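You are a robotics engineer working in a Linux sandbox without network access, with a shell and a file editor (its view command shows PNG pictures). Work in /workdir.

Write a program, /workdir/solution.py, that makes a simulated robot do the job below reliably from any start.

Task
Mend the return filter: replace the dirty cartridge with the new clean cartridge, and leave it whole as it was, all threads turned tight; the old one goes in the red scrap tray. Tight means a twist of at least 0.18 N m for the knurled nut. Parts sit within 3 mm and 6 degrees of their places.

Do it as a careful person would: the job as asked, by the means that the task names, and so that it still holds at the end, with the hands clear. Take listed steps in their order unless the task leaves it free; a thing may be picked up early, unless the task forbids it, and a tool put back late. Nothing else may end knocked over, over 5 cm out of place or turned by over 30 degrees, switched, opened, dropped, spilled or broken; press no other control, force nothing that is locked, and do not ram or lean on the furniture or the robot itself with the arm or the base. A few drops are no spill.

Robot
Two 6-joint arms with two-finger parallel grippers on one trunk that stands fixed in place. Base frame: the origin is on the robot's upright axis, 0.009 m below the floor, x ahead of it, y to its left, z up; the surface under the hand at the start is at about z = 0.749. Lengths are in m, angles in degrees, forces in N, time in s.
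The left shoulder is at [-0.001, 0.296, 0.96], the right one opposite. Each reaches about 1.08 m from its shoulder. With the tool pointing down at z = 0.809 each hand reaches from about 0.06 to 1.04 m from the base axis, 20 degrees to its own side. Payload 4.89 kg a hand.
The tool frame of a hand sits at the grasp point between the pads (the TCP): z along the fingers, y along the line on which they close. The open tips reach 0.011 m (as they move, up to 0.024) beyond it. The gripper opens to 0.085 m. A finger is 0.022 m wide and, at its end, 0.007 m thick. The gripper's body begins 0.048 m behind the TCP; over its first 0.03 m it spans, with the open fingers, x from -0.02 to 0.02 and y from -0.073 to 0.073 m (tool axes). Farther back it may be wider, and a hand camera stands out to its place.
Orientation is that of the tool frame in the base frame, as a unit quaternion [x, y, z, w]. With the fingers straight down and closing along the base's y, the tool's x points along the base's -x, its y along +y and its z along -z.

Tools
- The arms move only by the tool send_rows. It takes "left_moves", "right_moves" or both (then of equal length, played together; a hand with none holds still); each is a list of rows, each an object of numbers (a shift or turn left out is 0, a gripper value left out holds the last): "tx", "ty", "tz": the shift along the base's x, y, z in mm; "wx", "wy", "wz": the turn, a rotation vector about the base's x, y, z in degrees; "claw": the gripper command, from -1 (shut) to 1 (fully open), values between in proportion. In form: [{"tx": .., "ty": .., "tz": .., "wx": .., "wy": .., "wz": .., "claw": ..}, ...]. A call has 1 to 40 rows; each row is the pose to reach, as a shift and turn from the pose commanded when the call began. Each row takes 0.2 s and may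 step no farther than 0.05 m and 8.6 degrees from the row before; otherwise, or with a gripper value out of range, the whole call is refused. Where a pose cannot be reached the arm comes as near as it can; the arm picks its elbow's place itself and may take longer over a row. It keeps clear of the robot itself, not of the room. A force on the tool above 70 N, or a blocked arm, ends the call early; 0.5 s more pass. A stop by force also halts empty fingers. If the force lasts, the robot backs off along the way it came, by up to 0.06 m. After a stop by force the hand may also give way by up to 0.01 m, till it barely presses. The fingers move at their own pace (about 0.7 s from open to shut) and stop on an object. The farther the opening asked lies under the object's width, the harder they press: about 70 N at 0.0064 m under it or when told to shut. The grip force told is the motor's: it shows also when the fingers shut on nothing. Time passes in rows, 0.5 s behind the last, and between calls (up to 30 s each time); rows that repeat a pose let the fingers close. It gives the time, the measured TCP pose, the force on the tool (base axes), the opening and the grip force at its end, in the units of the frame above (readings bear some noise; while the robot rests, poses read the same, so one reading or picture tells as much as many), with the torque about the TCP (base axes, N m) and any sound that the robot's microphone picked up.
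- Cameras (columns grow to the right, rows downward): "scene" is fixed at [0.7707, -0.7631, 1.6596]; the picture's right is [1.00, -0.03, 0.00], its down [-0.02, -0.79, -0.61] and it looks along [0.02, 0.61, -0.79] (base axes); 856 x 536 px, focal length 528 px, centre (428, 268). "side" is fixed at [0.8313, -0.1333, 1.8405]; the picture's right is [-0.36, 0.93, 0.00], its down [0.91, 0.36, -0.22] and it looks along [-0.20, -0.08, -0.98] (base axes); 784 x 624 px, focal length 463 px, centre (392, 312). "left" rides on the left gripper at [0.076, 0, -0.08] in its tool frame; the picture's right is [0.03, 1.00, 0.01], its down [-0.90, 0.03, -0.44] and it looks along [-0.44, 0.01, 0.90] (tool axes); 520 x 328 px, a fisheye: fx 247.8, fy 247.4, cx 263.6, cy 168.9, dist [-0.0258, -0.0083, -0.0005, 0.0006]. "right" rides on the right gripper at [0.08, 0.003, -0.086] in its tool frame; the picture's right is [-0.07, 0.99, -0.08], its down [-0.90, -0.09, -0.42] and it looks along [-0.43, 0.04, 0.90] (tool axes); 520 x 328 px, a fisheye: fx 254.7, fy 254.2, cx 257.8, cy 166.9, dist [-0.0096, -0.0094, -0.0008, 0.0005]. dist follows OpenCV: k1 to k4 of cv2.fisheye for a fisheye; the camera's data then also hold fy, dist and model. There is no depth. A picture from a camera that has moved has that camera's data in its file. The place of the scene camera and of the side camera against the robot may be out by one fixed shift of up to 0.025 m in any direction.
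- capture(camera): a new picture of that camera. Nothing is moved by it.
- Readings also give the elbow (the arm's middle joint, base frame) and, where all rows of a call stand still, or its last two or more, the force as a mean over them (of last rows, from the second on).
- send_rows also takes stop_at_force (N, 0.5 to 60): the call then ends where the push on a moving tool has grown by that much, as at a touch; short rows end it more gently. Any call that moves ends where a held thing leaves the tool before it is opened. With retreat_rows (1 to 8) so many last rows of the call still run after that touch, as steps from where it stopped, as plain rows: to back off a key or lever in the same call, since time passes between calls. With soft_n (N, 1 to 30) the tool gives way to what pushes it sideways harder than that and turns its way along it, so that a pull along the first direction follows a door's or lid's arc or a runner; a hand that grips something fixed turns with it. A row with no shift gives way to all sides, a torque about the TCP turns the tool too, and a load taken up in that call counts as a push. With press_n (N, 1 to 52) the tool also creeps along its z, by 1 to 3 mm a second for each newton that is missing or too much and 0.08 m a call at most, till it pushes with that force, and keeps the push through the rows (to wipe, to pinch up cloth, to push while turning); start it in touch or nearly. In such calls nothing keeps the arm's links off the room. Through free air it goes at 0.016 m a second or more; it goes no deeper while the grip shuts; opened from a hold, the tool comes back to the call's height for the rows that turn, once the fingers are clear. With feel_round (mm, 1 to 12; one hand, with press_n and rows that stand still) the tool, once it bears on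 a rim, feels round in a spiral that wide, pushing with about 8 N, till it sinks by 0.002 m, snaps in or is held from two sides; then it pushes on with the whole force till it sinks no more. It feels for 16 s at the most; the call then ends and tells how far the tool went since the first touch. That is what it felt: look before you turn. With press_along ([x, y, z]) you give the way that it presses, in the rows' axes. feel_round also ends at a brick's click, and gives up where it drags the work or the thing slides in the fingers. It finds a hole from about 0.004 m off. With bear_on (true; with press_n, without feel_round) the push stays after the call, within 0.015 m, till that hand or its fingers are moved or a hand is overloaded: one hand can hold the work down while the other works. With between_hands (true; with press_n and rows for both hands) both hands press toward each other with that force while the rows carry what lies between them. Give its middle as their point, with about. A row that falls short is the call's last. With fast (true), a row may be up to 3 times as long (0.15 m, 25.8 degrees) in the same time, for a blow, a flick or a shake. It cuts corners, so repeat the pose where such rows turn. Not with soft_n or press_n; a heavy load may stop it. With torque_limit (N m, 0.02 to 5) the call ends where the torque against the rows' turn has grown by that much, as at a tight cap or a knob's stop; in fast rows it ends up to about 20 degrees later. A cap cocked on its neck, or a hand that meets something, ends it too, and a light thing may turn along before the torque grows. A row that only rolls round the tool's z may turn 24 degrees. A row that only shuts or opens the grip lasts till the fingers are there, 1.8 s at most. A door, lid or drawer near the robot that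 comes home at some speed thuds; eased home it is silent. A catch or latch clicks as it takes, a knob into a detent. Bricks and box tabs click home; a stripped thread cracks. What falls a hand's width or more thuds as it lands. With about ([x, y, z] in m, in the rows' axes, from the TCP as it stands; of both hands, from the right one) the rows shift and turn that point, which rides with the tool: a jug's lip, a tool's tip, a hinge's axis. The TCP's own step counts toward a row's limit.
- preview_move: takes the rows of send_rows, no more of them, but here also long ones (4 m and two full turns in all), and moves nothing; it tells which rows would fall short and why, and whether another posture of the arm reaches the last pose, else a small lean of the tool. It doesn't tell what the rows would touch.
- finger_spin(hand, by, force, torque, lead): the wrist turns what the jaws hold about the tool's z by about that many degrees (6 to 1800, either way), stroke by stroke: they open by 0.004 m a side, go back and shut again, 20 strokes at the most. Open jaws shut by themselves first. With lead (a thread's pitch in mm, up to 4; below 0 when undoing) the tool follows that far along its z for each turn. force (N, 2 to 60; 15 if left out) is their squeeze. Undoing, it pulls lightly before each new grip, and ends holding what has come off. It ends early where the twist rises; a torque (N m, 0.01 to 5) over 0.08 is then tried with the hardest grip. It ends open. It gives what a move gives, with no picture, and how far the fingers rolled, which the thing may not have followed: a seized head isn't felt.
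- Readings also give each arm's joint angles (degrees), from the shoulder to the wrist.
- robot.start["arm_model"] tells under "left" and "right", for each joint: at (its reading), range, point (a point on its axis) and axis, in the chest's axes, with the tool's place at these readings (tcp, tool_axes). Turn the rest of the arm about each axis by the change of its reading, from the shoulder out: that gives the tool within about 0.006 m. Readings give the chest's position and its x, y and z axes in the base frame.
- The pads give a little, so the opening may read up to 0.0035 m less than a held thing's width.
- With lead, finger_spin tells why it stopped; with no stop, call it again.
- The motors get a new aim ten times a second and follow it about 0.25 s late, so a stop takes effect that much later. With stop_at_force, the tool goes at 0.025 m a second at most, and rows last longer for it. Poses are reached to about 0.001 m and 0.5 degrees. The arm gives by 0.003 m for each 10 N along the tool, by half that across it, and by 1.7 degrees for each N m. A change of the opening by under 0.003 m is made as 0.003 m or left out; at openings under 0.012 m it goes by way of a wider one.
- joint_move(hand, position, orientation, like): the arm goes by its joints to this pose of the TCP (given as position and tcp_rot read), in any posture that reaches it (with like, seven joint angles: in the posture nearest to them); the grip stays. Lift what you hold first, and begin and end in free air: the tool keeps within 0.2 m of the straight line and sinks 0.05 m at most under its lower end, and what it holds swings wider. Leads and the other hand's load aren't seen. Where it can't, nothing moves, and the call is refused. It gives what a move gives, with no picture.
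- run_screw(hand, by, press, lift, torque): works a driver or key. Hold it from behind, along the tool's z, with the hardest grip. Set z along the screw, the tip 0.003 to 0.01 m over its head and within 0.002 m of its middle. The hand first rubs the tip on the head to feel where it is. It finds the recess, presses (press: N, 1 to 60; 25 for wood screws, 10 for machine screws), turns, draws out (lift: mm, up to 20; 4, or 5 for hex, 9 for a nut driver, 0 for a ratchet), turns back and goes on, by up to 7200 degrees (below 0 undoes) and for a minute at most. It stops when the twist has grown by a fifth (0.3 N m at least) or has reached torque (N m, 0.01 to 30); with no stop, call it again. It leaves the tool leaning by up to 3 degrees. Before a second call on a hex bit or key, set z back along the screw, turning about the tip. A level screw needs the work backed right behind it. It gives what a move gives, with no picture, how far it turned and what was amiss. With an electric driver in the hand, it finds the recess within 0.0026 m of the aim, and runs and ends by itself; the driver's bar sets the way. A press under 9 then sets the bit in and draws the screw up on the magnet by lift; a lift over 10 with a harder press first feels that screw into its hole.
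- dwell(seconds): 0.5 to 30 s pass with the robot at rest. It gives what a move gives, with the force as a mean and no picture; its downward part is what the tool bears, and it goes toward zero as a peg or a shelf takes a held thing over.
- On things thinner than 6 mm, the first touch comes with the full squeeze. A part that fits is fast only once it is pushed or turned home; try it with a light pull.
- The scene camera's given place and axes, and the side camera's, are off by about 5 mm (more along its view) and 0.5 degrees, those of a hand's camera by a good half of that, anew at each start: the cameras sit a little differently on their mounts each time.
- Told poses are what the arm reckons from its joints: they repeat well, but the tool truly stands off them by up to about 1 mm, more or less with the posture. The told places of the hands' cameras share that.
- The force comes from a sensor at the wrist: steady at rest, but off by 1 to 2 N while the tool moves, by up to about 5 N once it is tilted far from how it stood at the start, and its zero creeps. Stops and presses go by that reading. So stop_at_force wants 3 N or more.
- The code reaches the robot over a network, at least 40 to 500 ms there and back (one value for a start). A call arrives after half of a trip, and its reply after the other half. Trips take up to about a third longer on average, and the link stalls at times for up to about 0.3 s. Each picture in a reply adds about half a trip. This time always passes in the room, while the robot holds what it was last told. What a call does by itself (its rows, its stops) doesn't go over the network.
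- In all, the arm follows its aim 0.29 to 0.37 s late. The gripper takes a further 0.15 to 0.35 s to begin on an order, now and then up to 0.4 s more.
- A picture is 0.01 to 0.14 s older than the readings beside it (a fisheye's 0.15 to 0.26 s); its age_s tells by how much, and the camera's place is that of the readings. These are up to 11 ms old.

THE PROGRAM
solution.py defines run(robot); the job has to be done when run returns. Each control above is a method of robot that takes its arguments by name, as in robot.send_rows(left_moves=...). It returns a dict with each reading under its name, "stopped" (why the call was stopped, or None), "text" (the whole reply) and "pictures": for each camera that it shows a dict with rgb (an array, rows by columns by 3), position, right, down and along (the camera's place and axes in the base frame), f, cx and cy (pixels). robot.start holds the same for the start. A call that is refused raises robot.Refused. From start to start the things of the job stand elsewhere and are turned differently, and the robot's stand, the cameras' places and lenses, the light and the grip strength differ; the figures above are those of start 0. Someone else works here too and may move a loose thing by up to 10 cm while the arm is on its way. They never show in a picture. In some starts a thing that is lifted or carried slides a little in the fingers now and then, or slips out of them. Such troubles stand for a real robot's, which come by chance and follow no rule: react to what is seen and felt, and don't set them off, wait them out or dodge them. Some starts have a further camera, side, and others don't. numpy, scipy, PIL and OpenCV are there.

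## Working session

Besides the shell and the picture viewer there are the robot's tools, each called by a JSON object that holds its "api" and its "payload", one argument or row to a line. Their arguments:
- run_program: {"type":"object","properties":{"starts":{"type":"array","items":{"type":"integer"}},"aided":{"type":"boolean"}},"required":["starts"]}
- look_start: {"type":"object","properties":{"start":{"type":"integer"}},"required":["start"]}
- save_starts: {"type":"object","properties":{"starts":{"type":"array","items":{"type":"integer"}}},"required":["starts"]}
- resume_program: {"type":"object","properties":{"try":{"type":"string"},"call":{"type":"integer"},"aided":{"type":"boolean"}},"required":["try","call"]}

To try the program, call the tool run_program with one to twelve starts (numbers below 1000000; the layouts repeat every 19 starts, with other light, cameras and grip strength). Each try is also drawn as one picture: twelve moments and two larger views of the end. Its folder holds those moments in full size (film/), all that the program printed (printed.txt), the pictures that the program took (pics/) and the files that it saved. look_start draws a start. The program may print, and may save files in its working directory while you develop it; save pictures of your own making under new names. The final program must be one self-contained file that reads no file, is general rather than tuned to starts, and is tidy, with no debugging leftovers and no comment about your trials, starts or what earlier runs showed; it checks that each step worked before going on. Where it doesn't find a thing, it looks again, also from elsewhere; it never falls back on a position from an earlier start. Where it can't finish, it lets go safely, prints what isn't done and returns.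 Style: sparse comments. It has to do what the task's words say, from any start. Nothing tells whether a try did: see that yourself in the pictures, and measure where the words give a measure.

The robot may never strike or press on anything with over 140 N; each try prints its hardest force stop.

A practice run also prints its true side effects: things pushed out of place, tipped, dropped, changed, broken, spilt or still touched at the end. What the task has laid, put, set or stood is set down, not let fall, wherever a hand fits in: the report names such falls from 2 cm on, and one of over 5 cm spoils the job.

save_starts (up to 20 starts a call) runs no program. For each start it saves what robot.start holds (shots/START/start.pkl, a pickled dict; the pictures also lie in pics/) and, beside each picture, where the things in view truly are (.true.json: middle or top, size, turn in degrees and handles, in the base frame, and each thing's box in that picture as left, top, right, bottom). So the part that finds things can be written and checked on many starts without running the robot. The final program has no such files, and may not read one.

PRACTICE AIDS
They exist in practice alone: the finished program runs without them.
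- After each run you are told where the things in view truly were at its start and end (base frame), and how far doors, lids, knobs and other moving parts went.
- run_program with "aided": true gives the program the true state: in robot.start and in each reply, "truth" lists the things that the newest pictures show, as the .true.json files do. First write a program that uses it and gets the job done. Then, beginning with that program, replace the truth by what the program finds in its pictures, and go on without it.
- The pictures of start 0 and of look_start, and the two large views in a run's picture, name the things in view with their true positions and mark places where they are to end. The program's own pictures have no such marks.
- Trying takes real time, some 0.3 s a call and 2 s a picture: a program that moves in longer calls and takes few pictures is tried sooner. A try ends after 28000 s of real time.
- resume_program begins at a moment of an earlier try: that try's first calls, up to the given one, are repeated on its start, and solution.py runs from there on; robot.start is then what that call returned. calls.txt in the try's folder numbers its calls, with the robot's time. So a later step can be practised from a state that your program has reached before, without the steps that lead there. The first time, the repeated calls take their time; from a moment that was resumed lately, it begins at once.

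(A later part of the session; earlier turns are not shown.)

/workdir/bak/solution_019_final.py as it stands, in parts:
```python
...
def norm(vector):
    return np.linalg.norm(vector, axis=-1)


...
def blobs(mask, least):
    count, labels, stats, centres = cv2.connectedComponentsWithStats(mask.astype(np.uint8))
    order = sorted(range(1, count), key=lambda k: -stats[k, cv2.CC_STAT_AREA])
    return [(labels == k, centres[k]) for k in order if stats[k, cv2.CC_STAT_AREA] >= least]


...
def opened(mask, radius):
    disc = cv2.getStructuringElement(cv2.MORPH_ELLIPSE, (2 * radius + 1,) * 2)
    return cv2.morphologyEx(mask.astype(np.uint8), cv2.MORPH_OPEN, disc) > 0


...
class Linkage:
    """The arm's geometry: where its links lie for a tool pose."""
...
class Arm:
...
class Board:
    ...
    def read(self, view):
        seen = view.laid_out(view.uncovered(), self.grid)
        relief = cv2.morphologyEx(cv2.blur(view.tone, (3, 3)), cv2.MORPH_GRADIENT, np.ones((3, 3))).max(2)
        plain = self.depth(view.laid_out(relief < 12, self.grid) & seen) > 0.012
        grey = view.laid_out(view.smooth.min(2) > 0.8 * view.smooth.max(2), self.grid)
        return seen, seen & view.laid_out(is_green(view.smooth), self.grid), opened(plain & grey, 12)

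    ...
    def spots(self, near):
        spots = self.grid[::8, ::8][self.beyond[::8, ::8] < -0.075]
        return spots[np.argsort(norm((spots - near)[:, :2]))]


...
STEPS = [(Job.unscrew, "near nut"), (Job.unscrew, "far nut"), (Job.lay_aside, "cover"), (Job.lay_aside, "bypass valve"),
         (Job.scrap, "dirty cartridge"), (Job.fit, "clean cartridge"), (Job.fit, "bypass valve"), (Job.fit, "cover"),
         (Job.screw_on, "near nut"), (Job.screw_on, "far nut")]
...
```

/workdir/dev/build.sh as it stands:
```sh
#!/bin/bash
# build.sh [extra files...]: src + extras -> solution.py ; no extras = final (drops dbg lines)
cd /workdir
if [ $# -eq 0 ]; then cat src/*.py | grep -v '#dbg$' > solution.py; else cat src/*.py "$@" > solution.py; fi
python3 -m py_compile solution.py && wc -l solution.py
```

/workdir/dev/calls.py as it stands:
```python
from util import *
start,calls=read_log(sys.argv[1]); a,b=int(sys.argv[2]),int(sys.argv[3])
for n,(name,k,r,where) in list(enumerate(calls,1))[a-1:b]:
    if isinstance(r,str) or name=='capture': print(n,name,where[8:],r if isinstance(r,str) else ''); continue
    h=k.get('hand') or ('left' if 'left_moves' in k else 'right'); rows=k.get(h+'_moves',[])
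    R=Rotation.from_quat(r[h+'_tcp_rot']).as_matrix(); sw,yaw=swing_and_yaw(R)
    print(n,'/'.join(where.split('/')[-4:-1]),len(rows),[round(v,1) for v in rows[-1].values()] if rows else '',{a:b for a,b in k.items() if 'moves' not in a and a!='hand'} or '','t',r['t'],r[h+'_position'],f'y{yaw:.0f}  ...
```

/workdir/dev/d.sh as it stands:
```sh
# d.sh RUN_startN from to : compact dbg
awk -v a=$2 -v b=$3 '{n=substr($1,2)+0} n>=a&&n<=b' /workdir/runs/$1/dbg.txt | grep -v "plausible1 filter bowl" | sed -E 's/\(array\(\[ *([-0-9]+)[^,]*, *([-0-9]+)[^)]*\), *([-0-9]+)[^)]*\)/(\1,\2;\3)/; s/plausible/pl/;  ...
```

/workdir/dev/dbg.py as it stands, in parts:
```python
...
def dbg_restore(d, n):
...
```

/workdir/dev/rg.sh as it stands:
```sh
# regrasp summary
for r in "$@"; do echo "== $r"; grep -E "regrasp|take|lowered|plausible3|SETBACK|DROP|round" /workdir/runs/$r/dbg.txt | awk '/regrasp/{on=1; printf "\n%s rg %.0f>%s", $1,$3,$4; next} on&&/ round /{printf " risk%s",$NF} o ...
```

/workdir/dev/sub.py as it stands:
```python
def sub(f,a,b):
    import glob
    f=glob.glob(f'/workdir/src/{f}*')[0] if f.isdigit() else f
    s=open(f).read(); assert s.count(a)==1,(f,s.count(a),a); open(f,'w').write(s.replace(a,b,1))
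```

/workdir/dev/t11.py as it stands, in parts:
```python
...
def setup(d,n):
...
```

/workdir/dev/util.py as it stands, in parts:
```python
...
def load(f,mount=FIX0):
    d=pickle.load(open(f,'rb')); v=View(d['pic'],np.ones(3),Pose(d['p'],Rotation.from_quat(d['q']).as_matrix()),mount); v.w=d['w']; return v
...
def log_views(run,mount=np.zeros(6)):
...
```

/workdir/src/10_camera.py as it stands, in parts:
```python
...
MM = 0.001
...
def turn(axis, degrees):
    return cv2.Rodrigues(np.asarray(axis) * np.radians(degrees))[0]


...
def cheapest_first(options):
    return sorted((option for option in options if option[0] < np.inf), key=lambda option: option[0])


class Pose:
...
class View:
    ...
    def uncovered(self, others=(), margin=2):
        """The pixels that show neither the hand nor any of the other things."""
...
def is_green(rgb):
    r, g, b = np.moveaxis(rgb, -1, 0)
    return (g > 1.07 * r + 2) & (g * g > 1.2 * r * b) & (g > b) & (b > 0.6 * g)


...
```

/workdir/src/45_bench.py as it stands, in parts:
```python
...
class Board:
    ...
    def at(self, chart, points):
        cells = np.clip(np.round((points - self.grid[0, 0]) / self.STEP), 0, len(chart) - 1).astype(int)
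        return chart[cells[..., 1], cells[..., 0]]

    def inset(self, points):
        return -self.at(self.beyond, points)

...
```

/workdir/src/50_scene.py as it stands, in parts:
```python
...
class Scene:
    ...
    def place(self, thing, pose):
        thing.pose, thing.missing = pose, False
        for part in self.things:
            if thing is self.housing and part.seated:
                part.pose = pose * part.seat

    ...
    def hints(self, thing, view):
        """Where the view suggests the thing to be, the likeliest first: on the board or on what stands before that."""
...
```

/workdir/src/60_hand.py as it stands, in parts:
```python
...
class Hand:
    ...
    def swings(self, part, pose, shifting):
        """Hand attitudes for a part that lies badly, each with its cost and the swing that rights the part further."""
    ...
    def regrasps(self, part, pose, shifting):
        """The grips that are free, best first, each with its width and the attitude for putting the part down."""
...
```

```bash
cd /workdir/dev && python3 calls.py runs/019_start61 145 225 2>/dev/null | grep capture | cut -c1-110 | head -50; cat pv.py
```

```text
150 capture attempt/find/close_views/look_at/look 
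153 capture attempt/find/close_views/look_at/look 
155 capture attempt/find/close_views/look_at/look 
157 capture attempt/find/leads/look_at/look 
159 capture attempt/find/close_views/look_at/look 
162 capture attempt/find/close_views/look_at/look 
164 capture attempt/find/close_views/look_at/look 
166 capture attempt/find/close_views/look_at/look 
169 capture attempt/find/close_views/look_at/look 
171 capture attempt/find/close_views/look_at/look 
173 capture attempt/find/close_views/look_at/look 
176 capture attempt/find/close_views/look_at/look 
178 capture attempt/find/close_views/look_at/look 
180 capture attempt/find/leads/look_at/look 
182 capture attempt/find/close_views/look_at/look 
185 capture attempt/find/close_views/look_at/look 
187 capture attempt/find/close_views/look_at/look 
189 capture attempt/find/close_views/look_at/look 
192 capture attempt/find/close_views/look_at/look 
194 capture attempt/find/close_views/look_at/look 
196 capture attempt/find/leads/look_at/look 
198 capture attempt/find/leads/look_at/look 
200 capture attempt/find/close_views/look_at/look 
203 capture attempt/find/close_views/look_at/look 
205 capture attempt/find/close_views/look_at/look 
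207 capture attempt/find/close_views/look_at/look 
210 capture attempt/find/close_views/look_at/look 
212 capture attempt/find/close_views/look_at/look 
214 capture attempt/find/leads/look_at/look 
217 capture attempt/find/leads/look_at/look 
219 capture attempt/find/close_views/look_at/look 
222 capture attempt/find/close_views/look_at/look 
224 capture attempt/find/close_views/look_at/look 
# pv.py cols scale RUN:n,n ...
from util import *
ims=[]
for a in sys.argv[3:]:
    d,ns=a.split(':'); _,V=log_views('runs/'+d)
    for n in ns.split(','): ims.append(raw(min(V,key=lambda v:abs(v.n-int(n))),float(sys.argv[2])))
sheet(ims,int(sys.argv[1]))
```

```bash
cd /workdir && cat src/45_bench.py; cat dev/dbg.py
```

```text
# Things beside the board are taken to rise to this height across a verge of this width.
TALLEST, VERGE = 0.28, 0.1


class Board:
    """What views from above tell of the green board and of the things that stand round it."""
    STEP = 2.5 * MM

    def __init__(self, views, centre):
        self.z = centre[2]
        self.grid = plane_grid(centre, 0.65, self.STEP)
        seen, green, plain = np.sum([self.read(view) for view in views], 0)
        patches = blobs(opened(green > 0.45 * seen, 3), 5000)
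        if not patches:
            raise Failed("the board was not found")
        corners = cv2.boxPoints(cv2.minAreaRect(np.float32(self.grid[patches[0][0]][:, :2] / MM)))
        self.beyond = Shape([(hull(corners), 0, 2000)], spacing=500).distance(Pose(np.zeros(3)), self.grid)
        beside = (self.depth(seen > 0) > 0.02) & (self.beyond > 0) & (self.beyond < 0.3)
        self.to_clutter = self.depth(~opened((plain == 0) & beside, 11))

    def read(self, view):
        seen = view.laid_out(view.uncovered(), self.grid)
        relief = cv2.morphologyEx(cv2.blur(view.tone, (3, 3)), cv2.MORPH_GRADIENT, np.ones((3, 3))).max(2)
        plain = self.depth(view.laid_out(relief < 12, self.grid) & seen) > 0.012
        grey = view.laid_out(view.smooth.min(2) > 0.8 * view.smooth.max(2), self.grid)
        return seen, seen & view.laid_out(is_green(view.smooth), self.grid), opened(plain & grey, 12)

    def depth(self, mask):
        return cv2.distanceTransform(mask.astype(np.uint8), cv2.DIST_L2, 5) * self.STEP

    def at(self, chart, points):
        cells = np.clip(np.round((points - self.grid[0, 0]) / self.STEP), 0, len(chart) - 1).astype(int)
        return chart[cells[..., 1], cells[..., 0]]

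    def inset(self, points):
        return -self.at(self.beyond, points)

    def risk(self, points):
        """Grows as the arm nears the things seen beside the board, or the space where unseen ones may stand."""
        inset, height = self.inset(points), points[:, 2] - self.z
        aside, above = np.array([self.at(self.to_clutter, points) - 0.015, inset + VERGE]), height - TALLEST
        apart = np.where(aside > 0, np.hypot(aside, np.maximum(above, 0)), above)
        apart = np.maximum(apart, (height * VERGE + inset * TALLEST) / np.hypot(VERGE, TALLEST))
        seen, unseen = np.maximum(LINK_RADIUS + 0.03 - apart.min(1), 0)
        return seen + 0.022 * np.tanh(unseen / 0.055)

    def spots(self, near):
        spots = self.grid[::8, ::8][self.beyond[::8, ::8] < -0.075]
        return spots[np.argsort(norm((spots - near)[:, :2]))]


class _S:
    n, truth, job, quiet = 0, None, None, False


def _fmt(x):
    if isinstance(x, (float, np.floating)): return f"{x:.4g}"
    if isinstance(x, np.ndarray): return "[" + " ".join(f"{v:.4f}" if np.abs(x).max() < 1.3 and abs(x[-1]) > 0.7 and len(x) == 3 and x[0] > 0.3 else f"{v:.2g}" for v in x) + "]"
    if isinstance(x, dict): return " ".join(f"{k}:{v}" for k, v in x.items())
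    return str(x)


def dbg(*a):
    if not _S.quiet: print(f"#{_S.n}", *map(_fmt, a), file=_S.out, flush=True)


def dbg_job(job):
    _S.job = job


def dbg_state(job, step, part):
    if _S.out.name != "dbg.txt": return
    import pickle
    s, h = job.scene, job.hand
    pk = lambda p: p and (p.p, p.R)
    if not hasattr(_S, "board"):
        _S.board = 1
        pickle.dump(vars(s.board), open("board.pkl", "wb"))
    pickle.dump(dict(hand=job.arm.hand, mount=job.arm.mount, gains=job.arm.gains, size=s.unit / MM, step=(step.__name__, part.name),
                     things={t.name: (pk(t.pose), t.seated, t.missing) for t in s.things}, linkage=vars(job.arm.linkage),
                     tray=s.tray.shape and s.tray.shape.prisms[0][0], held=h.held and h.held.name, hold=pk(h.hold)),
                open(f"state{_S.n}.pkl", "wb"))


def dbg_reply(arm, options):
    r = arm.reading
    s = r["stopped"] or ""
    if "by" in options or s and "changed by as much" not in s:
        dbg("   reply t", r["t"], options, arm.tool.p, "w", arm.opening, "F", r[arm.hand + "_ft_force"], s)
    extra = [l for l in r["text"].split("\n") if l and not l.startswith(("left", "right", "chest", "t:", "stops so", "stopped in row", "truth"))]
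    if extra and "by" not in options: dbg("   text", str(extra)[:300])


def dbg_pose(tag, thing, pose, *more):
    m = pose(thing.shape.middle)
    key = "knurled nut" if thing.kind == "nut" else thing.name
    near = [t for t in _S.truth or [] if key in t["name"] and "centre" in t]
    note = ""
    if near:
        t = min(near, key=lambda t: norm(t["centre"] - m))
        note = f"| err {np.round((m - t['centre']) / MM, 1)} true yaw {t['yaw']} tilt {t['tilt']}"
    dbg(tag, thing.name, m, f"yaw {pose.yaw:.1f} tilt {pose.tilt:.0f}", *more, note)


_S.out = open("dbg.txt", "w")


def dbg_restore(d, n):
    import pickle
    st = pickle.load(open(f"{d}/state{n}.pkl", "rb"))
    board = Board.__new__(Board); vars(board).update(pickle.load(open(f"/tmp/board_{d[5:]}.pkl" if "013_" in d else f"{d}/board.pkl", "rb")))
    scene = Scene(board, Pose(*st["things"]["filter bowl"][0]), st["size"])
    if st["tray"] is not None: scene.tray.shape = tray_shape(*st["tray"].max(0) * 2000)
    for t in scene.things:
        p, t.seated, t.missing = st["things"][t.name]; t.pose = p and Pose(*p)
    return st, scene
```

```bash
cd /workdir/dev && python3 pv.py 3 1 019_start61:157,180,196,198,214,217
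```

```text
(no output)
```

View /workdir/pics/z.png

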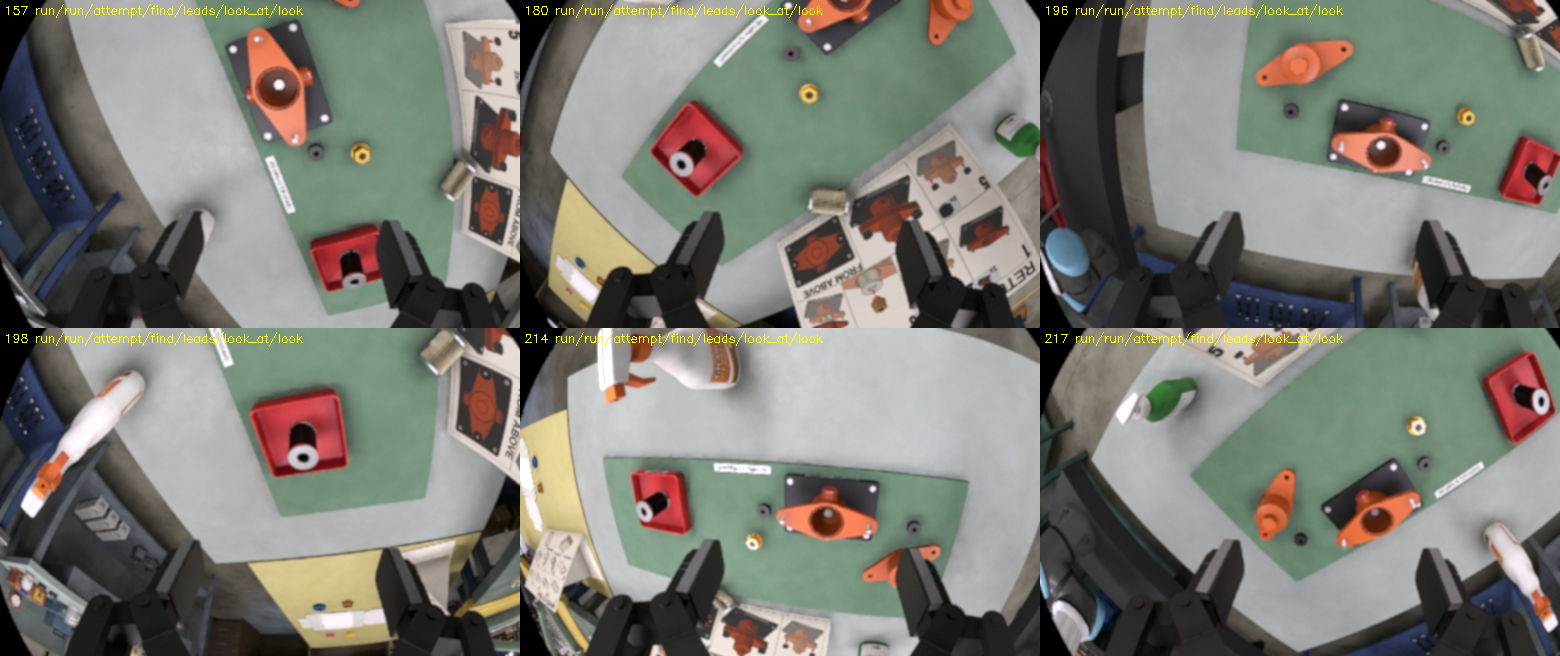

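```bash
cd /workdir/dev && cat util.py | head -60; cat t25.py; bash d.sh 019_start64 335 370; ls ../runs/019_start61/state* ../runs/019_start64/state* | tr '\n' ' '
```

```text
import glob,pickle,os
os.chdir('/workdir')
for f in sorted(glob.glob('src/*.py')): exec(compile(open(f).read(),f,'exec'))
np.set_printoptions(precision=4,suppress=True,linewidth=170)
FIX0=np.load('dev/fix0.npy')[6:]
def load(f,mount=FIX0):
    d=pickle.load(open(f,'rb')); v=View(d['pic'],np.ones(3),Pose(d['p'],Rotation.from_quat(d['q']).as_matrix()),mount); v.w=d['w']; return v
def overlay(v,items,size=440,pad=1.25):
    pts=np.concatenate([v.project(p(s.edges(p,v,[i for i in items if i[1] is not p])[0])) for s,p in items])
    lo,hi=pts.min(0),pts.max(0); c=(lo+hi)/2; k=size/((hi-lo).max()*pad)
    M=np.array([[k,0,size/2-k*c[0]],[0,k,size/2-k*c[1]]])
    im=cv2.warpAffine((255*(v.rgb/255)**0.7),M,(size,size),flags=cv2.INTER_CUBIC).clip(0,255).astype(np.uint8)[...,::-1].copy()
    for q in pts: cv2.circle(im,tuple(np.round((q*k+M[:,2])*8).astype(int).tolist()),7,(255,255,0),-1,cv2.LINE_AA,3)
    return im
def sheet(ims,cols,out='pics/z.png'):
    ims=list(ims)+[ims[0]*0]*(-len(ims)%cols)
    cv2.imwrite(out,np.vstack([np.hstack(ims[i:i+cols]) for i in range(0,len(ims),cols)]))
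def read_log(run):
    d=run if '/' in str(run) else glob.glob(f'runs/{int(run):03d}_*')[0]
    f=open(d+'/log.pkl','rb'); start=pickle.load(f); calls=[]
    while True:
        try: calls.append(pickle.load(f))
        except EOFError: return start,calls
def unpack_reply(r):
    return dict(r,pictures={k:dict(p,rgb=cv2.imdecode(p['rgb'],1)) for k,p in r['pictures'].items()})
class Diverged(BaseException): pass
class Replay:
    class Refused(Exception): pass
    def __init__(s,run,stop=None): s.start,s.calls=read_log(run); s.n=0; s.stop=stop or len(s.calls); s.truth=s.start.get('truth')
    def __getattr__(s,name):
        def call(**k):
            if s.n>=s.stop or s.calls[s.n][0]!=name: raise Diverged(f'{s.n} {name}')
            r=s.calls[s.n][2]; s.n+=1
            if isinstance(r,str): raise s.Refused(r)
            _S.n=s.n; _S.truth=r.get("truth") or _S.truth
            return unpack_reply(r)
        return call
def log_views(run,mount=np.zeros(6)):
    start,calls=read_log(run); last=start; out=[]
    for n,(name,k,r,where) in enumerate(calls,1):
        if isinstance(r,str): continue
        if name!='capture': last=r; continue
        h=k['camera']
        if h not in('left','right'): continue
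        t=Pose(last[h+'_position'],Rotation.from_quat(last[h+'_tcp_rot']).as_matrix()); w=last[h+'_gripper_width']
        v=View(unpack_reply(r)['pictures'][h],white_balance(start['pictures'][h]),t,mount,[(hand_shape(w,False),t)])
        v.n,v.where,v.truth,v.w=n,where,r.get('truth'),w; out.append(v)
    return start,out
def raw(v,scale=1):
    im=cv2.resize(v.rgb.clip(0,255).astype(np.uint8)[...,::-1],None,fx=scale,fy=scale,interpolation=cv2.INTER_AREA).copy()
    cv2.putText(im,f"{getattr(v,'n','')} {getattr(v,'where','')[-40:]}",(4,14),0,0.4,(0,255,255),1); return im
import sys
exec(open('dev/dbg.py').read().replace('open("dbg.txt", "w")','sys.stdout'))
def replay(d,stop=None,quiet=False):
    r=Replay(d,stop); _S.quiet=quiet
    try: run(r)
    except Diverged as e: print('diverged',e)
    _S.quiet=False
    return _S.job
from t11 import *
def case(d,n,name,mid,R):
    hand,scene=setup(d,n); p=scene[name]
    scene.place(p,Pose(np.array(mid)-R@p.shape.middle,R)) if mid else None
    print('==',d,name,{t.name:round(float(gap(t.solid,p.solid)),3) for t in scene.things if gap(t.solid,p.solid)<0.03 and t is not p}); t0=time.time()
    try: hand.pick(p)
    except Failed as e: print('FAILED',e)
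    print('time',time.time()-t0)
case('runs/018_start38',311,'clean cartridge',[0.9057,-0.3689,0.7784],turn(Z,-47.1)@turn(X,90))
case('runs/018_start38',311,'clean cartridge',[0.918,-0.382,0.7784],turn(Z,43)@turn(X,90))
case('runs/018_start42',293,'bypass valve',None,None)
case('runs/018_start49',315,'far nut',None,None)
case('runs/018_start52',148,'dirty cartridge',[0.7150,-0.2442,0.8283],turn(Z,157.5)@turn(X,105)@turn(X,180))
case('runs/016_start17',284,'bypass valve',[0.8087,-0.1613,0.769],turn(Z,22.7))
#343 fits 45:0.31 45:0.30 0:0.28 45:0.26 180:0.25 90:0.23 90:0.23 90:0.22
#343 free far nut [1.1304 0.0261 0.7328] yaw -1.1 tilt 13 0.3248 | err [128.4  30.1 -14.2] T 45.0 tilt 90
#343 flip far nut [1.1296 0.0240 0.7464] yaw 134.8 tilt 120 -0.03567 | err [127.6  28.   -0.6] T 45.0 tilt 90
#343 pl3 far nut [1.1296 0.0240 0.7464] yaw 134.8 tilt 120 0.2737 [0.23 0] | err [127.6  28.   -0.6] T 45.0 tilt 90
#355 fits 45:0.43 45:0.43 45:0.37 0:0.32 90:0.28 180:0.28 90:0.28 90:0.27
#355 free far nut [1.1075 -0.0707 0.7437] yaw 139.2 tilt 57 0.4691 | err [105.5 -66.7  -3.3] T 45.0 tilt 90
#355 flip far nut [1.1101 -0.0675 0.7468] yaw 138.2 tilt 123 -0.02656 | err [108.1 -63.5  -0.2] T 45.0 tilt 90
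#355 pl3 far nut [1.1101 -0.0675 0.7468] yaw 138.2 tilt 123 0.407 [0.3 0] | err [108.1 -63.5  -0.2] T 45.0 tilt 90
#362 fits 45:0.37 45:0.36 45:0.35 90:0.29 90:0.28 90:0.27 0:0.22 180:0.21
#362 free far nut [1.1446 -0.1101 0.7475] yaw 139.8 tilt 74 0.3574 | err [ 142.6 -106.1    0.5] T 45.0 tilt 90
#362 flip far nut [1.1572 -0.1088 0.7360] yaw 137.9 tilt 119 0.1258 | err [ 155.2 -104.8  -11. ] T 45.0 tilt 90
#362 pl3 far nut [1.1572 -0.1088 0.7360] yaw 137.9 tilt 119 0.494 [0.14 0] | err [ 155.2 -104.8  -11. ] T 45.0 tilt 90
../runs/019_start61/state107.pkl ../runs/019_start61/state122.pkl ../runs/019_start61/state137.pkl ../runs/019_start61/state147.pkl ../runs/019_start61/state25.pkl ../runs/019_start61/state61.pkl ../runs/019_start61/state75.pkl ../runs/019_start61/state93.pkl ../runs/019_start64/state110.pkl ../runs/019_start64/state123.pkl ../runs/019_start64/state140.pkl ../runs/019_start64/state155.pkl ../runs/019_start64/state177.pkl ../runs/019_start64/state190.pkl ../runs/019_start64/state198.pkl ../runs/019_start64/state225.pkl ../runs/019_start64/state25.pkl ../runs/019_start64/state250.pkl ../runs/019_start64/state283.pkl ../runs/019_start64/state285.pkl ../runs/019_start64/state58.pkl ../runs/019_start64/state77.pkl ../runs/019_start64/state95.pkl 
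```

```bash
cd /workdir/dev && grep -E "DROP|SETBACK|far nut" ../runs/019_start64/dbg.txt | grep -v "free\|flip" | cut -c1-170; python3 calls.py runs/019_start64 283 363 2>/dev/null | grep "leads" | grep capture | cut -c1-60
```

```text
#58 ===== unscrew far nut
#61 plausible1 far nut [0.8162 -0.1921 0.8168] yaw -39.8 tilt 0 0.7999 [0.75 0.065] | err [-0.8  0.9 -0.2] true yaw 112.0 tilt 0
#65 round far nut [-0.64 -0.38 0.012] (array([-0., -0.,  0.]), -39.821883390129685) risk 0.005
#73 take far nut 0.0245 0.02192 0.02692 [-0.00064 0 0.033]
#75 DROP far nut 4 26
#77 SETBACK the far nut slipped out of the fingers
#86 plausible3 far nut [0.8157 -0.1922 0.8041] yaw -39.8 tilt 0 0.2521 [0.0017 0] | err [ -34.3 -122.2   50.1] true yaw -3.0 tilt 45
#95 plausible3 far nut [0.8492 -0.0689 0.7533] yaw 28.1 tilt 45 0.6772 [0.67 0.33] | err [-0.8  1.1 -0.7] true yaw -3.0 tilt 45
#121 DROP bypass valve 8 21
#123 SETBACK the bypass valve slipped out of the fingers
#196 DROP cover 10 22
#198 SETBACK the cover slipped out of the fingers
#225 SETBACK the cover slipped out of the fingers
#283 ===== screw_on far nut
#285 plausible1 far nut [0.8492 -0.0689 0.7533] yaw 28.1 tilt 45 0 [0 1] | err [129.2  45.1 -63.7] true yaw -151.0 tilt 0
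#285 SETBACK the far nut is not where it should be
#295 plausible3 far nut [1.0013 -0.0029 0.7468] yaw 45.9 tilt 90 0.6 [0.87 0.00067] | err [-0.7  1.1 -0.2] true yaw 45.0 tilt 90
#302 plausible3 far nut [0.8129 -0.1099 0.7452] yaw -88.8 tilt 136 0.0707 [0.0075 0.99] | err [ 92.9   4.1 -71.8] true yaw -151.0 tilt 0
#309 plausible3 far nut [0.7853 -0.1261 0.7673] yaw 54.3 tilt 50 0.5602 [0.011 0] | err [ 65.3 -12.1 -49.7] true yaw -151.0 tilt 0
#316 plausible3 far nut [0.8232 -0.2706 0.7440] yaw -37.8 tilt 91 0.5218 [0 0.13] | err [ 103.2 -156.6  -73. ] true yaw -151.0 tilt 0
#325 plausible3 far nut [1.1804 0.0184 0.7468] yaw 40.1 tilt 90 0.3472 [0.34 0] | err [178.4  22.4  -0.2] true yaw 45.0 tilt 90
#334 plausible3 far nut [0.8679 0.3511 0.7608] yaw 140.0 tilt 137 0.2421 [0.076 0] | err [-134.1  355.1   13.8] true yaw 45.0 tilt 90
#343 plausible3 far nut [1.1296 0.0240 0.7464] yaw 134.8 tilt 120 0.2737 [0.23 0] | err [127.6  28.   -0.6] true yaw 45.0 tilt 90
#355 plausible3 far nut [1.1101 -0.0675 0.7468] yaw 138.2 tilt 123 0.407 [0.3 0] | err [108.1 -63.5  -0.2] true yaw 45.0 tilt 90
#362 plausible3 far nut [1.1572 -0.1088 0.7360] yaw 137.9 tilt 119 0.494 [0.14 0] | err [ 155.2 -104.8  -11. ] true yaw 45.0 tilt 90
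288 capture attempt/find/leads/look_at/look 
318 capture attempt/find/leads/look_at/look 
327 capture attempt/find/leads/look_at/look 
336 capture attempt/find/leads/look_at/look 
345 capture attempt/find/leads/look_at/look 
348 capture attempt/find/leads/look_at/look 
```

```bash
cd /workdir/dev && cat t11.py | head -50; cat > t27.py <<'E'
from t11 import *
hand,scene=setup('runs/019_start64',285); p=scene['far nut']
R=turn(Z,45.9)@turn(X,90); scene.place(p,Pose(np.array([1.0013,-0.0029,0.7468])-R@p.shape.middle,R))
print('inset',scene.board.inset(p.middle),'z',scene.board.z, 'clutter',scene.board.at(scene.board.to_clutter,p.middle))
for sh in (False,True):
    sw=cheapest_first(hand.swings(p,p.pose,sh)); print(sh,len(sw),[round(s[0],1) for s in sw[:8]])
    print([(round(c,1),w) for c,g,w,r in islice(hand.regrasps(p,p.pose,sh),6)])
E
python3 t27.py; python3 pv.py 3 1 019_start64:288,291,293,295,318,327
```

```text
from util import *
from util import _S
import time
class Fake:
    class Refused(Exception): pass
    def __init__(s,start): s.start=start; s.r=dict(start); s.w=0.03
    def send_rows(s,**k):
        h='left' if 'left_moves' in k else 'right'; rows=k[h+'_moves']; prev=np.zeros(6)
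        assert len(rows)<=40
        for r in rows:
            v=np.array([r[x] for x in ROW_KEYS]); assert norm(v[:3]-prev[:3])<50
            d=norm(rotvec(turn(v[3:],1)@turn(prev[3:],1).T)); assert d<8.6 or 'press_n' in k,d
            prev=v
        r=dict(s.r); r[h+'_position']=np.array(r[h+'_position'])+v[:3]*MM
        r[h+'_tcp_rot']=Rotation.from_matrix(turn(v[3:],1)@Rotation.from_quat(r[h+'_tcp_rot']).as_matrix()).as_quat()
        if 'claw' in rows[-1]: r[h+'_gripper_width']=max((rows[-1]['claw']+1)/2*.085,s.w)
        r['stopped']=None; r['text']=''; s.r=r; _S.n+=1; return r
def setup(d,n):
    st,scene=dbg_restore(d,n); start=pickle.load(open(d+'/log.pkl','rb')); f=Fake(start)
    arm=Arm(f,st['hand']); arm.look=lambda:None; hand=Hand(arm,scene)
    hand.regard=lambda p:None; hand.regard_held=lambda v:None; hand.expect=lambda t,v:None
    def find(p,views=()): p.missing=False
    hand.find=find
    rr=hand.reach_round
    def r2(part,grip,width):
        f.w=width-(BAND_PLAY if abs(width-hand.measures(part)[2]-hand.measures(part)[0])>1e-6 else hand.measures(part)[2]); return rr(part,grip,width)
    hand.reach_round=r2
    return hand,scene
if __name__=='__main__':
    rng=np.random.default_rng(int(sys.argv[1]))
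    for d,n in (('runs/013_start2',114),('runs/013_start11',124),('runs/013_start4',113)):
      ns=sorted(int(f.split('state')[1][:-4]) for f in glob.glob(d+'/state*')); n=ns[5]
      for name,tilt in (('near nut',180),('near nut',90),('bypass valve',101),('bypass valve',54),('bypass valve',180),('clean cartridge',90),('cover',95)):
        hand,scene=setup(d,n); p=scene[name]
        while True:
            R=turn(Z,rng.uniform(0,360))@turn(X,tilt); uv=[rng.uniform(-.15,.25),rng.uniform(-.1,.25),0]; spot=scene.housing.pose(uv); spot[2]=scene.ground(spot)
            if abs(uv[0])<.07 and abs(uv[1])<.05: spot[2]+=.0107
            p.pose=Pose(p.shape.rested(R,spot),R)
            if min(gap(p.solid,o) for o in scene.solids(p))>-0.0005: break
        print('==',d,name,tilt,np.round(uv,3),round(bearing(R[:,2]))); t0=time.time(); _S.n=0
        try: hand.pick(p,(0,) if p.kind=='nut' else LEANS)
        except (Failed,Setback) as e: print('FAILED',e)
        print('time',round(time.time()-t0,1))
inset -0.014252121368129589 z 0.7427007999999999 clutter 0.0
False 0 []
[]
True 12 [np.float64(32.7), np.float64(41.6), np.float64(58.5), np.float64(59.8), np.float64(60.3), np.float64(62.2), np.float64(68.0), np.float64(76.3)]
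[]
```

View /workdir/pics/z.png

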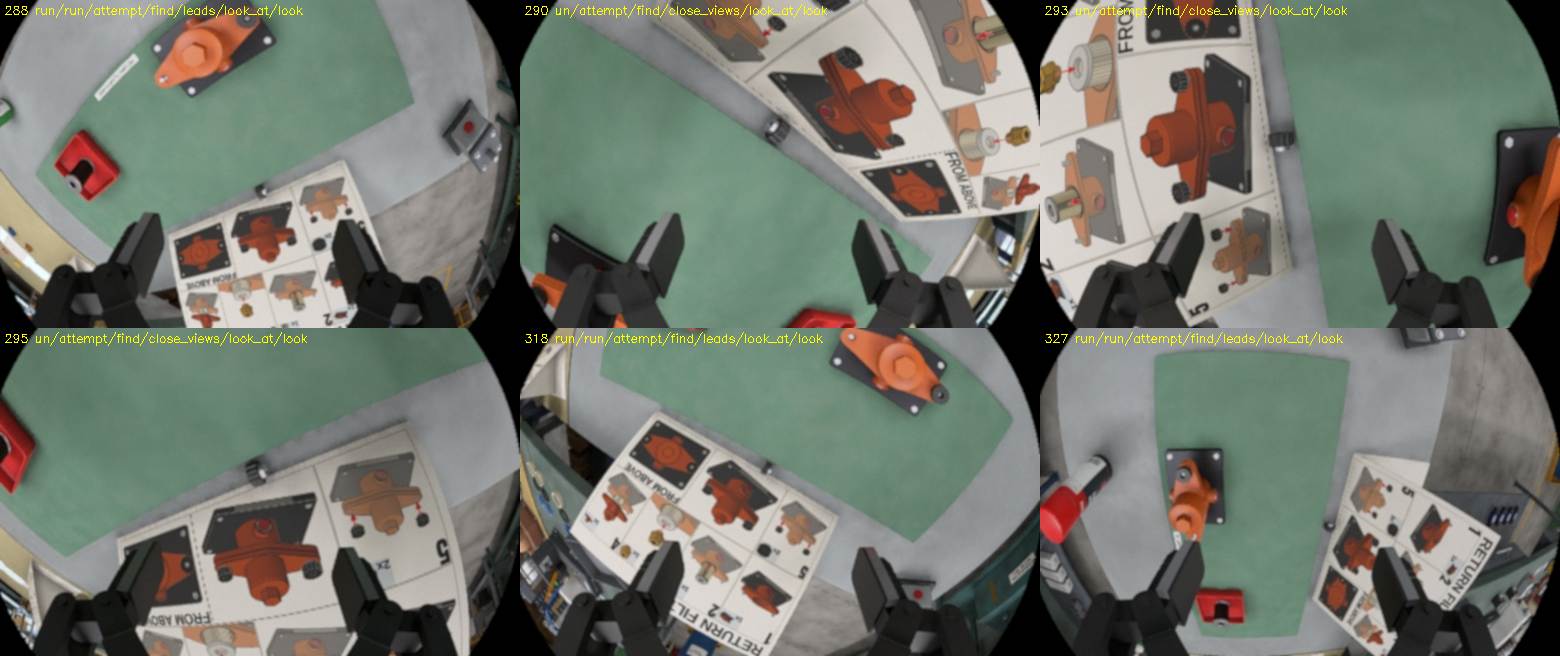

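```bash
cd /workdir/dev && cat sub.py; ls *.py | tr '\n' ' '; grep -l "dbg_restore" *.py
python3 - <<'E'
from sub import sub
sub('60','[0], (0, -4 * MM)) if shifting','[0], (0, -4 * MM, -8 * MM)) if shifting')
sub('50','''        masks = [colour & (view.uncovered() if thing.kind == "valve" else unknown),
                 unknown & (colour | on_board & ~is_green(view.smooth))]
''','''        foreign = unknown & on_board & ~is_green(view.smooth)
        masks = [colour & (view.uncovered() if thing.kind == "valve" else unknown), foreign | unknown & colour, foreign]
''')
E
python3 t27.py
cat > t28.py <<'E'
from util import *
d,n,name=sys.argv[1],int(sys.argv[2]),sys.argv[3]
st,scene=dbg_restore(d,n); _,V=log_views(d,st['mount'])
for v in V:
    if v.n>n and 'leads' in v.where:
        print(v.n,[np.round(h[0][:2],3).tolist() for h in scene.hints(scene[name],v)][:6])
E
python3 t28.py runs/019_start61 147 "clean cartridge"; ls ../runs/019_start57/state*|tr '\n' ' '; grep -E "DROP|SETBACK" ../runs/019_start57/dbg.txt
```

```text
def sub(f,a,b):
    import glob
    f=glob.glob(f'/workdir/src/{f}*')[0] if f.isdigit() else f
    s=open(f).read(); assert s.count(a)==1,(f,s.count(a),a); open(f,'w').write(s.replace(a,b,1))
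base.py cal0.py calls.py cam0.py cl.py dbg.py drop.py e1.py e2.py e3.py e4.py e5.py e6.py e7.py g1.py g2.py hist.py hook.py k1.py k2.py lint.py mont.py moved.py pv.py s1.py sub.py t1.py t10.py t11.py t12.py t13.py t14.py t15.py t16.py t17.py t18.py t19.py t2.py t20.py t21.py t22.py t23.py t24.py t25.py t26.py t27.py t3.py t4.py t5.py t6.py t7.py t8.py t9.py util.py dbg.py
t11.py
t16.py
t17.py
t18.py
t20.py
t8.py
inset -0.014252121368129589 z 0.7427007999999999 clutter 0.0
False 0 []
[]
True 12 [np.float64(32.7), np.float64(41.6), np.float64(58.5), np.float64(59.8), np.float64(60.3), np.float64(62.2), np.float64(68.0), np.float64(76.3)]
[(np.float64(62.8), np.float64(0.016))]
157 [[0.916, 0.293]]
180 [[0.922, 0.294], [0.567, 0.37], [0.567, 0.37], [0.682, 0.57], [0.682, 0.57]]
196 []
198 [[0.922, 0.296], [0.872, -0.113], [0.872, -0.113], [0.889, -0.29], [0.889, -0.29]]
214 [[1.568, 0.347], [1.568, 0.347]]
217 [[0.866, -0.109], [0.866, -0.109], [0.568, 0.383], [0.568, 0.383], [1.002, -0.245], [1.002, -0.245]]
../runs/019_start57/state102.pkl ../runs/019_start57/state116.pkl ../runs/019_start57/state130.pkl ../runs/019_start57/state141.pkl ../runs/019_start57/state25.pkl ../runs/019_start57/state54.pkl ../runs/019_start57/state72.pkl ../runs/019_start57/state84.pkl #52 DROP near nut 10 15
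#54 SETBACK the near nut slipped out of the fingers
#82 DROP far nut 10 28
#84 SETBACK the far nut slipped out of the fingers
#139 DROP dirty cartridge 16 34
#141 SETBACK the dirty cartridge slipped out of the fingers
```

```bash
cd /workdir; grep -l "RESUME\|_resume" dev/* bak/* -r 2>/dev/null | head; sed -n 283,288p runs/019_start64/calls.txt | cut -c1-150
```

```text
283 1108.2 s capture
284 1119.0 s send_rows
285 1119.1 s capture
286 1121.3 s send_rows
287 1125.5 s send_rows
288 1125.5 s capture
```

```bash
cd /workdir/dev && python3 t28.py runs/019_start57 141 "dirty cartridge"; python3 calls.py runs/019_start57 141 226 2>/dev/null | grep "leads" | grep capture | cut -c1-5 | tr -d '\n'; grep -E "plausible3 dirty" ../runs/019_start57/dbg.txt | cut -c1-120
```

```text
144 [[0.808, -0.697], [0.808, -0.697]]
174 [[1.029, -0.147], [1.029, -0.147], [0.699, -0.25], [0.699, -0.25], [2.073, -0.729], [2.073, -0.729]]
190 [[1.088, -0.183], [1.088, -0.183], [1.161, -0.155], [1.161, -0.155], [1.227, -0.055], [1.227, -0.055]]
206 [[1.089, -0.214], [1.089, -0.214], [1.242, 0.005], [1.242, 0.005]]
215 [[1.02, -0.143], [1.02, -0.143], [0.706, -0.273], [0.706, -0.273], [1.257, -0.21], [1.257, -0.21]]
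225 []
144 c174 c190 c206 c215 c225 c#151 plausible3 dirty cartridge [0.7876 -0.7265 0.7703] yaw 147.5 tilt 90 0.1762 [0.76 0] | err [ 155.6 -249.5   -0.7] t
#158 plausible3 dirty cartridge [0.8589 -0.3374 0.7783] yaw -48.4 tilt 90 0.1897 [0 0.9] | err [226.9 139.6   7.3] true 
#165 plausible3 dirty cartridge [0.7361 -0.1877 0.8389] yaw 148.1 tilt 90 0.2451 [0.13 0.046] | err [104.1 289.3  67.9] 
#172 plausible3 dirty cartridge [0.7288 -0.1928 0.8518] yaw 0.0 tilt 0 0.2127 [0.11 0.16] | err [ 96.8 284.2  80.8] true
#181 plausible3 dirty cartridge [1.0604 -0.1149 0.7703] yaw -98.5 tilt 90 0.2545 [0.27 0.0041] 
#188 plausible3 dirty cartridge [0.7203 -0.2245 0.7648] yaw -46.8 tilt 99 0.2959 [0.29 0.19] | err [ 88.3 252.5  -6.2] t
#197 plausible3 dirty cartridge [1.1125 -0.1447 0.7636] yaw 37.5 tilt 81 0.4241 [0.51 0] 
#204 plausible3 dirty cartridge [1.1840 -0.1884 0.7703] yaw 29.7 tilt 90 0.3468 [0.36 0] 
#213 plausible3 dirty cartridge [1.1320 -0.2075 0.7589] yaw -136.7 tilt 90 0.2593 [0.12 0.0022] 
#223 plausible3 dirty cartridge [0.7353 -0.2407 0.7889] yaw 11.4 tilt 90 0.2551 [0.47 0.16] | err [103.3 236.3  17.9] tr
```

```bash
cd /workdir && for d in runs/01[3-9]_*; do [ -f $d/dbg.txt ] && awk -v d=${d#runs/} '/DROP/{drop=substr($1,2)+0} /SETBACK.*slipped/{n=substr($1,2)+0; if(n-drop>3) printf "%s %s %s %s; ", d,$1,$4,$5}' $d/dbg.txt; done; echo; ls -d runs/01[3-9]_* | wc -l
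```

```text
014_start1 #55 near nut; 014_start1 #90 cover slipped; 014_start5 #86 cover slipped; 014_start5 #191 near nut; 017_start108 #102 bypass valve; 018_start47 #354 near nut; 018_start52 #124 dirty cartridge; 019_start64 #225 cover slipped; 019_start65 #278 cover slipped; 
60
```

```bash
cd /workdir/dev && python3 - <<'E'
from sub import sub
sub('50','''        found = []
        for blob, centre in (item for mask in masks for item in blobs(opened(mask, 1), 25)):
''','''        found = []
        for blob, centre in (item for mask in masks for item in blobs(opened(mask, 1), 25)):
''')
sub('50','''        return [spots for _, spots in cheapest_first(found)]
''','''        groups = [spots for _, spots in cheapest_first(found)]
        return [spots for i, spots in enumerate(groups) if all(norm(spots[0] - old[0]) > 0.012 for old in groups[:i])]
''')
sub('60','self.scene.hints(thing, view)[:3]','self.scene.hints(thing, view)[:2]')
E
cat > resume.py <<'E'


# dev only: carries on from a saved state
def get_ready(robot):
    global STEPS
    d, n = open("/workdir/dev/resume.txt").read().split()
    st, scene = dbg_restore(d, int(n))
    arm = Arm(robot, st["hand"]) if "arm_model" in robot.start and st["hand"] in robot.start.get("pictures", {}) else Arm.__new__(Arm)
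    arm.robot, arm.hand, arm.mount, arm.gains = robot, st["hand"], st["mount"], st["gains"]
    arm.linkage = Linkage.__new__(Linkage); vars(arm.linkage).update(st["linkage"])
    arm.reading = robot.dwell(seconds=0.5)
    return arm, scene, ()


_run2 = run


def run(robot):
    import pickle
    d, n = open("/workdir/dev/resume.txt").read().split()
    step = pickle.load(open(f"{d}/state{n}.pkl", "rb"))["step"]
    k = [(s.__name__, name) for s, name in STEPS].index(step)
    STEPS[:] = STEPS[k:k + 1]
    _run2(robot)
E
echo "/workdir/runs/019_start64 285" > resume.txt; bash build.sh dev/dbg.py dev/hook.py dev/resume.py
```

```text
1832 solution.py
```

{"api": "resume_program", "payload": {
  "try": "019_start64",
  "call": 285,
  "aided": true
}}

```text
start 64: the program ran to its end; ended at 2122 s after 355 calls; force stops 0; side effects: none; picture: runs/020_start64/film.png
truly, at the start (base frame, m): clean cartridge middle [0.955, -0.242, 0.776], turned -40.0 degrees; filter cover middle [0.769, -0.153, 0.832], turned -40.0 degrees; knurled nut middle [0.721, -0.114, 0.817], turned -40.0 degrees; knurled nut middle [0.817, -0.193, 0.817], turned 112.0 degrees; red scrap tray top [1.051, -0.361, 0.746], turned -40.0 degrees; spray can middle [0.605, -0.294, 0.834], turned 97.0 degrees
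truly, at the end (base frame, m): clean cartridge middle [0.768, -0.153, 0.793], turned -5.0 degrees; filter cover middle [0.768, -0.153, 0.832], turned 140.0 degrees; knurled nut middle [0.72, -0.114, 0.817], turned -151.0 degrees; knurled nut middle [0.816, -0.193, 0.817], turned -66.0 degrees; dirty cartridge middle [1.052, -0.36, 0.779], turned 75.0 degrees; red scrap tray top [1.051, -0.361, 0.746], turned -40.0 degrees; filter bowl middle [0.768, -0.153, 0.78], turned -39.0 degrees; spray can middle [0.605, -0.294, 0.834], turned 97.0 degrees; return filter board middle [0.949, -0.186, 0.739], turned -40.0 degrees; red scrap tray middle [1.051, -0.361, 0.757], turned -40.0 degrees; leaflet middle [1.112, 0.045, 0.867], turned -42.0 degrees
Trying again: the far nut slipped out of the fingers.
Trying again: the far nut did not come between the fingers.
cpu 69.286982395
```

```bash
cd /workdir/dev && bash rg.sh 020_start64; grep -E "round|take|SETBACK" ../runs/020_start64/dbg.txt | cut -c1-150; sed -n 146,148p ../runs/019_start61/calls.txt; echo "/workdir/runs/019_start61 147" > resume.txt
```

```text
== 020_start64

#92 rg 90>90 risk0.149 nut w16.1 SETBACK -> tilt 180 0.7228 true 180
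#111 rg 180>90 risk0.128 nut w24.5 low[0.28 -0.24 -0.63] risk0.022 -> tilt 90 0.6096 true 90
#133 rg 90>0 risk0.028 nut w24.5 low[0.25 -0.58 -0.83] risk0.022 -> tilt 0 0.5949 true 0
#98 round far nut [-0.19 0.003 -0.13] (array([ 24.5589, -23.6574,   0.    ]), -133.92892137985496) risk 0.149
#99 take far nut 0.0161 0.008 0.024 [-0.01 -0.0081 0.025]
#101 SETBACK the far nut slipped out of the fingers
#115 round far nut [-0.78 -0.98 0.024] (array([ 14.6667, -25.4034,   0.    ]), 30.000000000000018) risk 0.128
#116 take far nut 0.0245 0.012 0.032 [-0.005 -8.5e-06 0.016]
#139 round far nut [-0.03 -0.42 0.64] (array([12.9738, 21.3701, -0.    ]), 148.7381029816588) risk 0.028
#140 take far nut 0.0245 0.012 0.032 [-0.013 -2.5e-05 0.024]
#230 round far nut [0.19 -0.05 0.43] (array([-0., -0.,  0.]), -45.999999999999986) risk 0.001
#231 take far nut 0 0.02192 0.02692 [0.00019 5.6e-35 0.033]
#233 SETBACK the far nut did not come between the fingers
#323 round far nut [-0.23 -0.25 0.033] (array([-0., -0.,  0.]), -45.999999999999986) risk 0.073
#324 take far nut 0.0245 0.02192 0.02692 [-0.00023 5.6e-35 0.033]
#345 round far nut [0.29 0.55 -0.19] (array([-0., -0.,  0.]), -39.63411046948651) risk 0.005
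146 645.0 s send_rows
147 647.4 s send_rows
148 649.0 s send_rows
```

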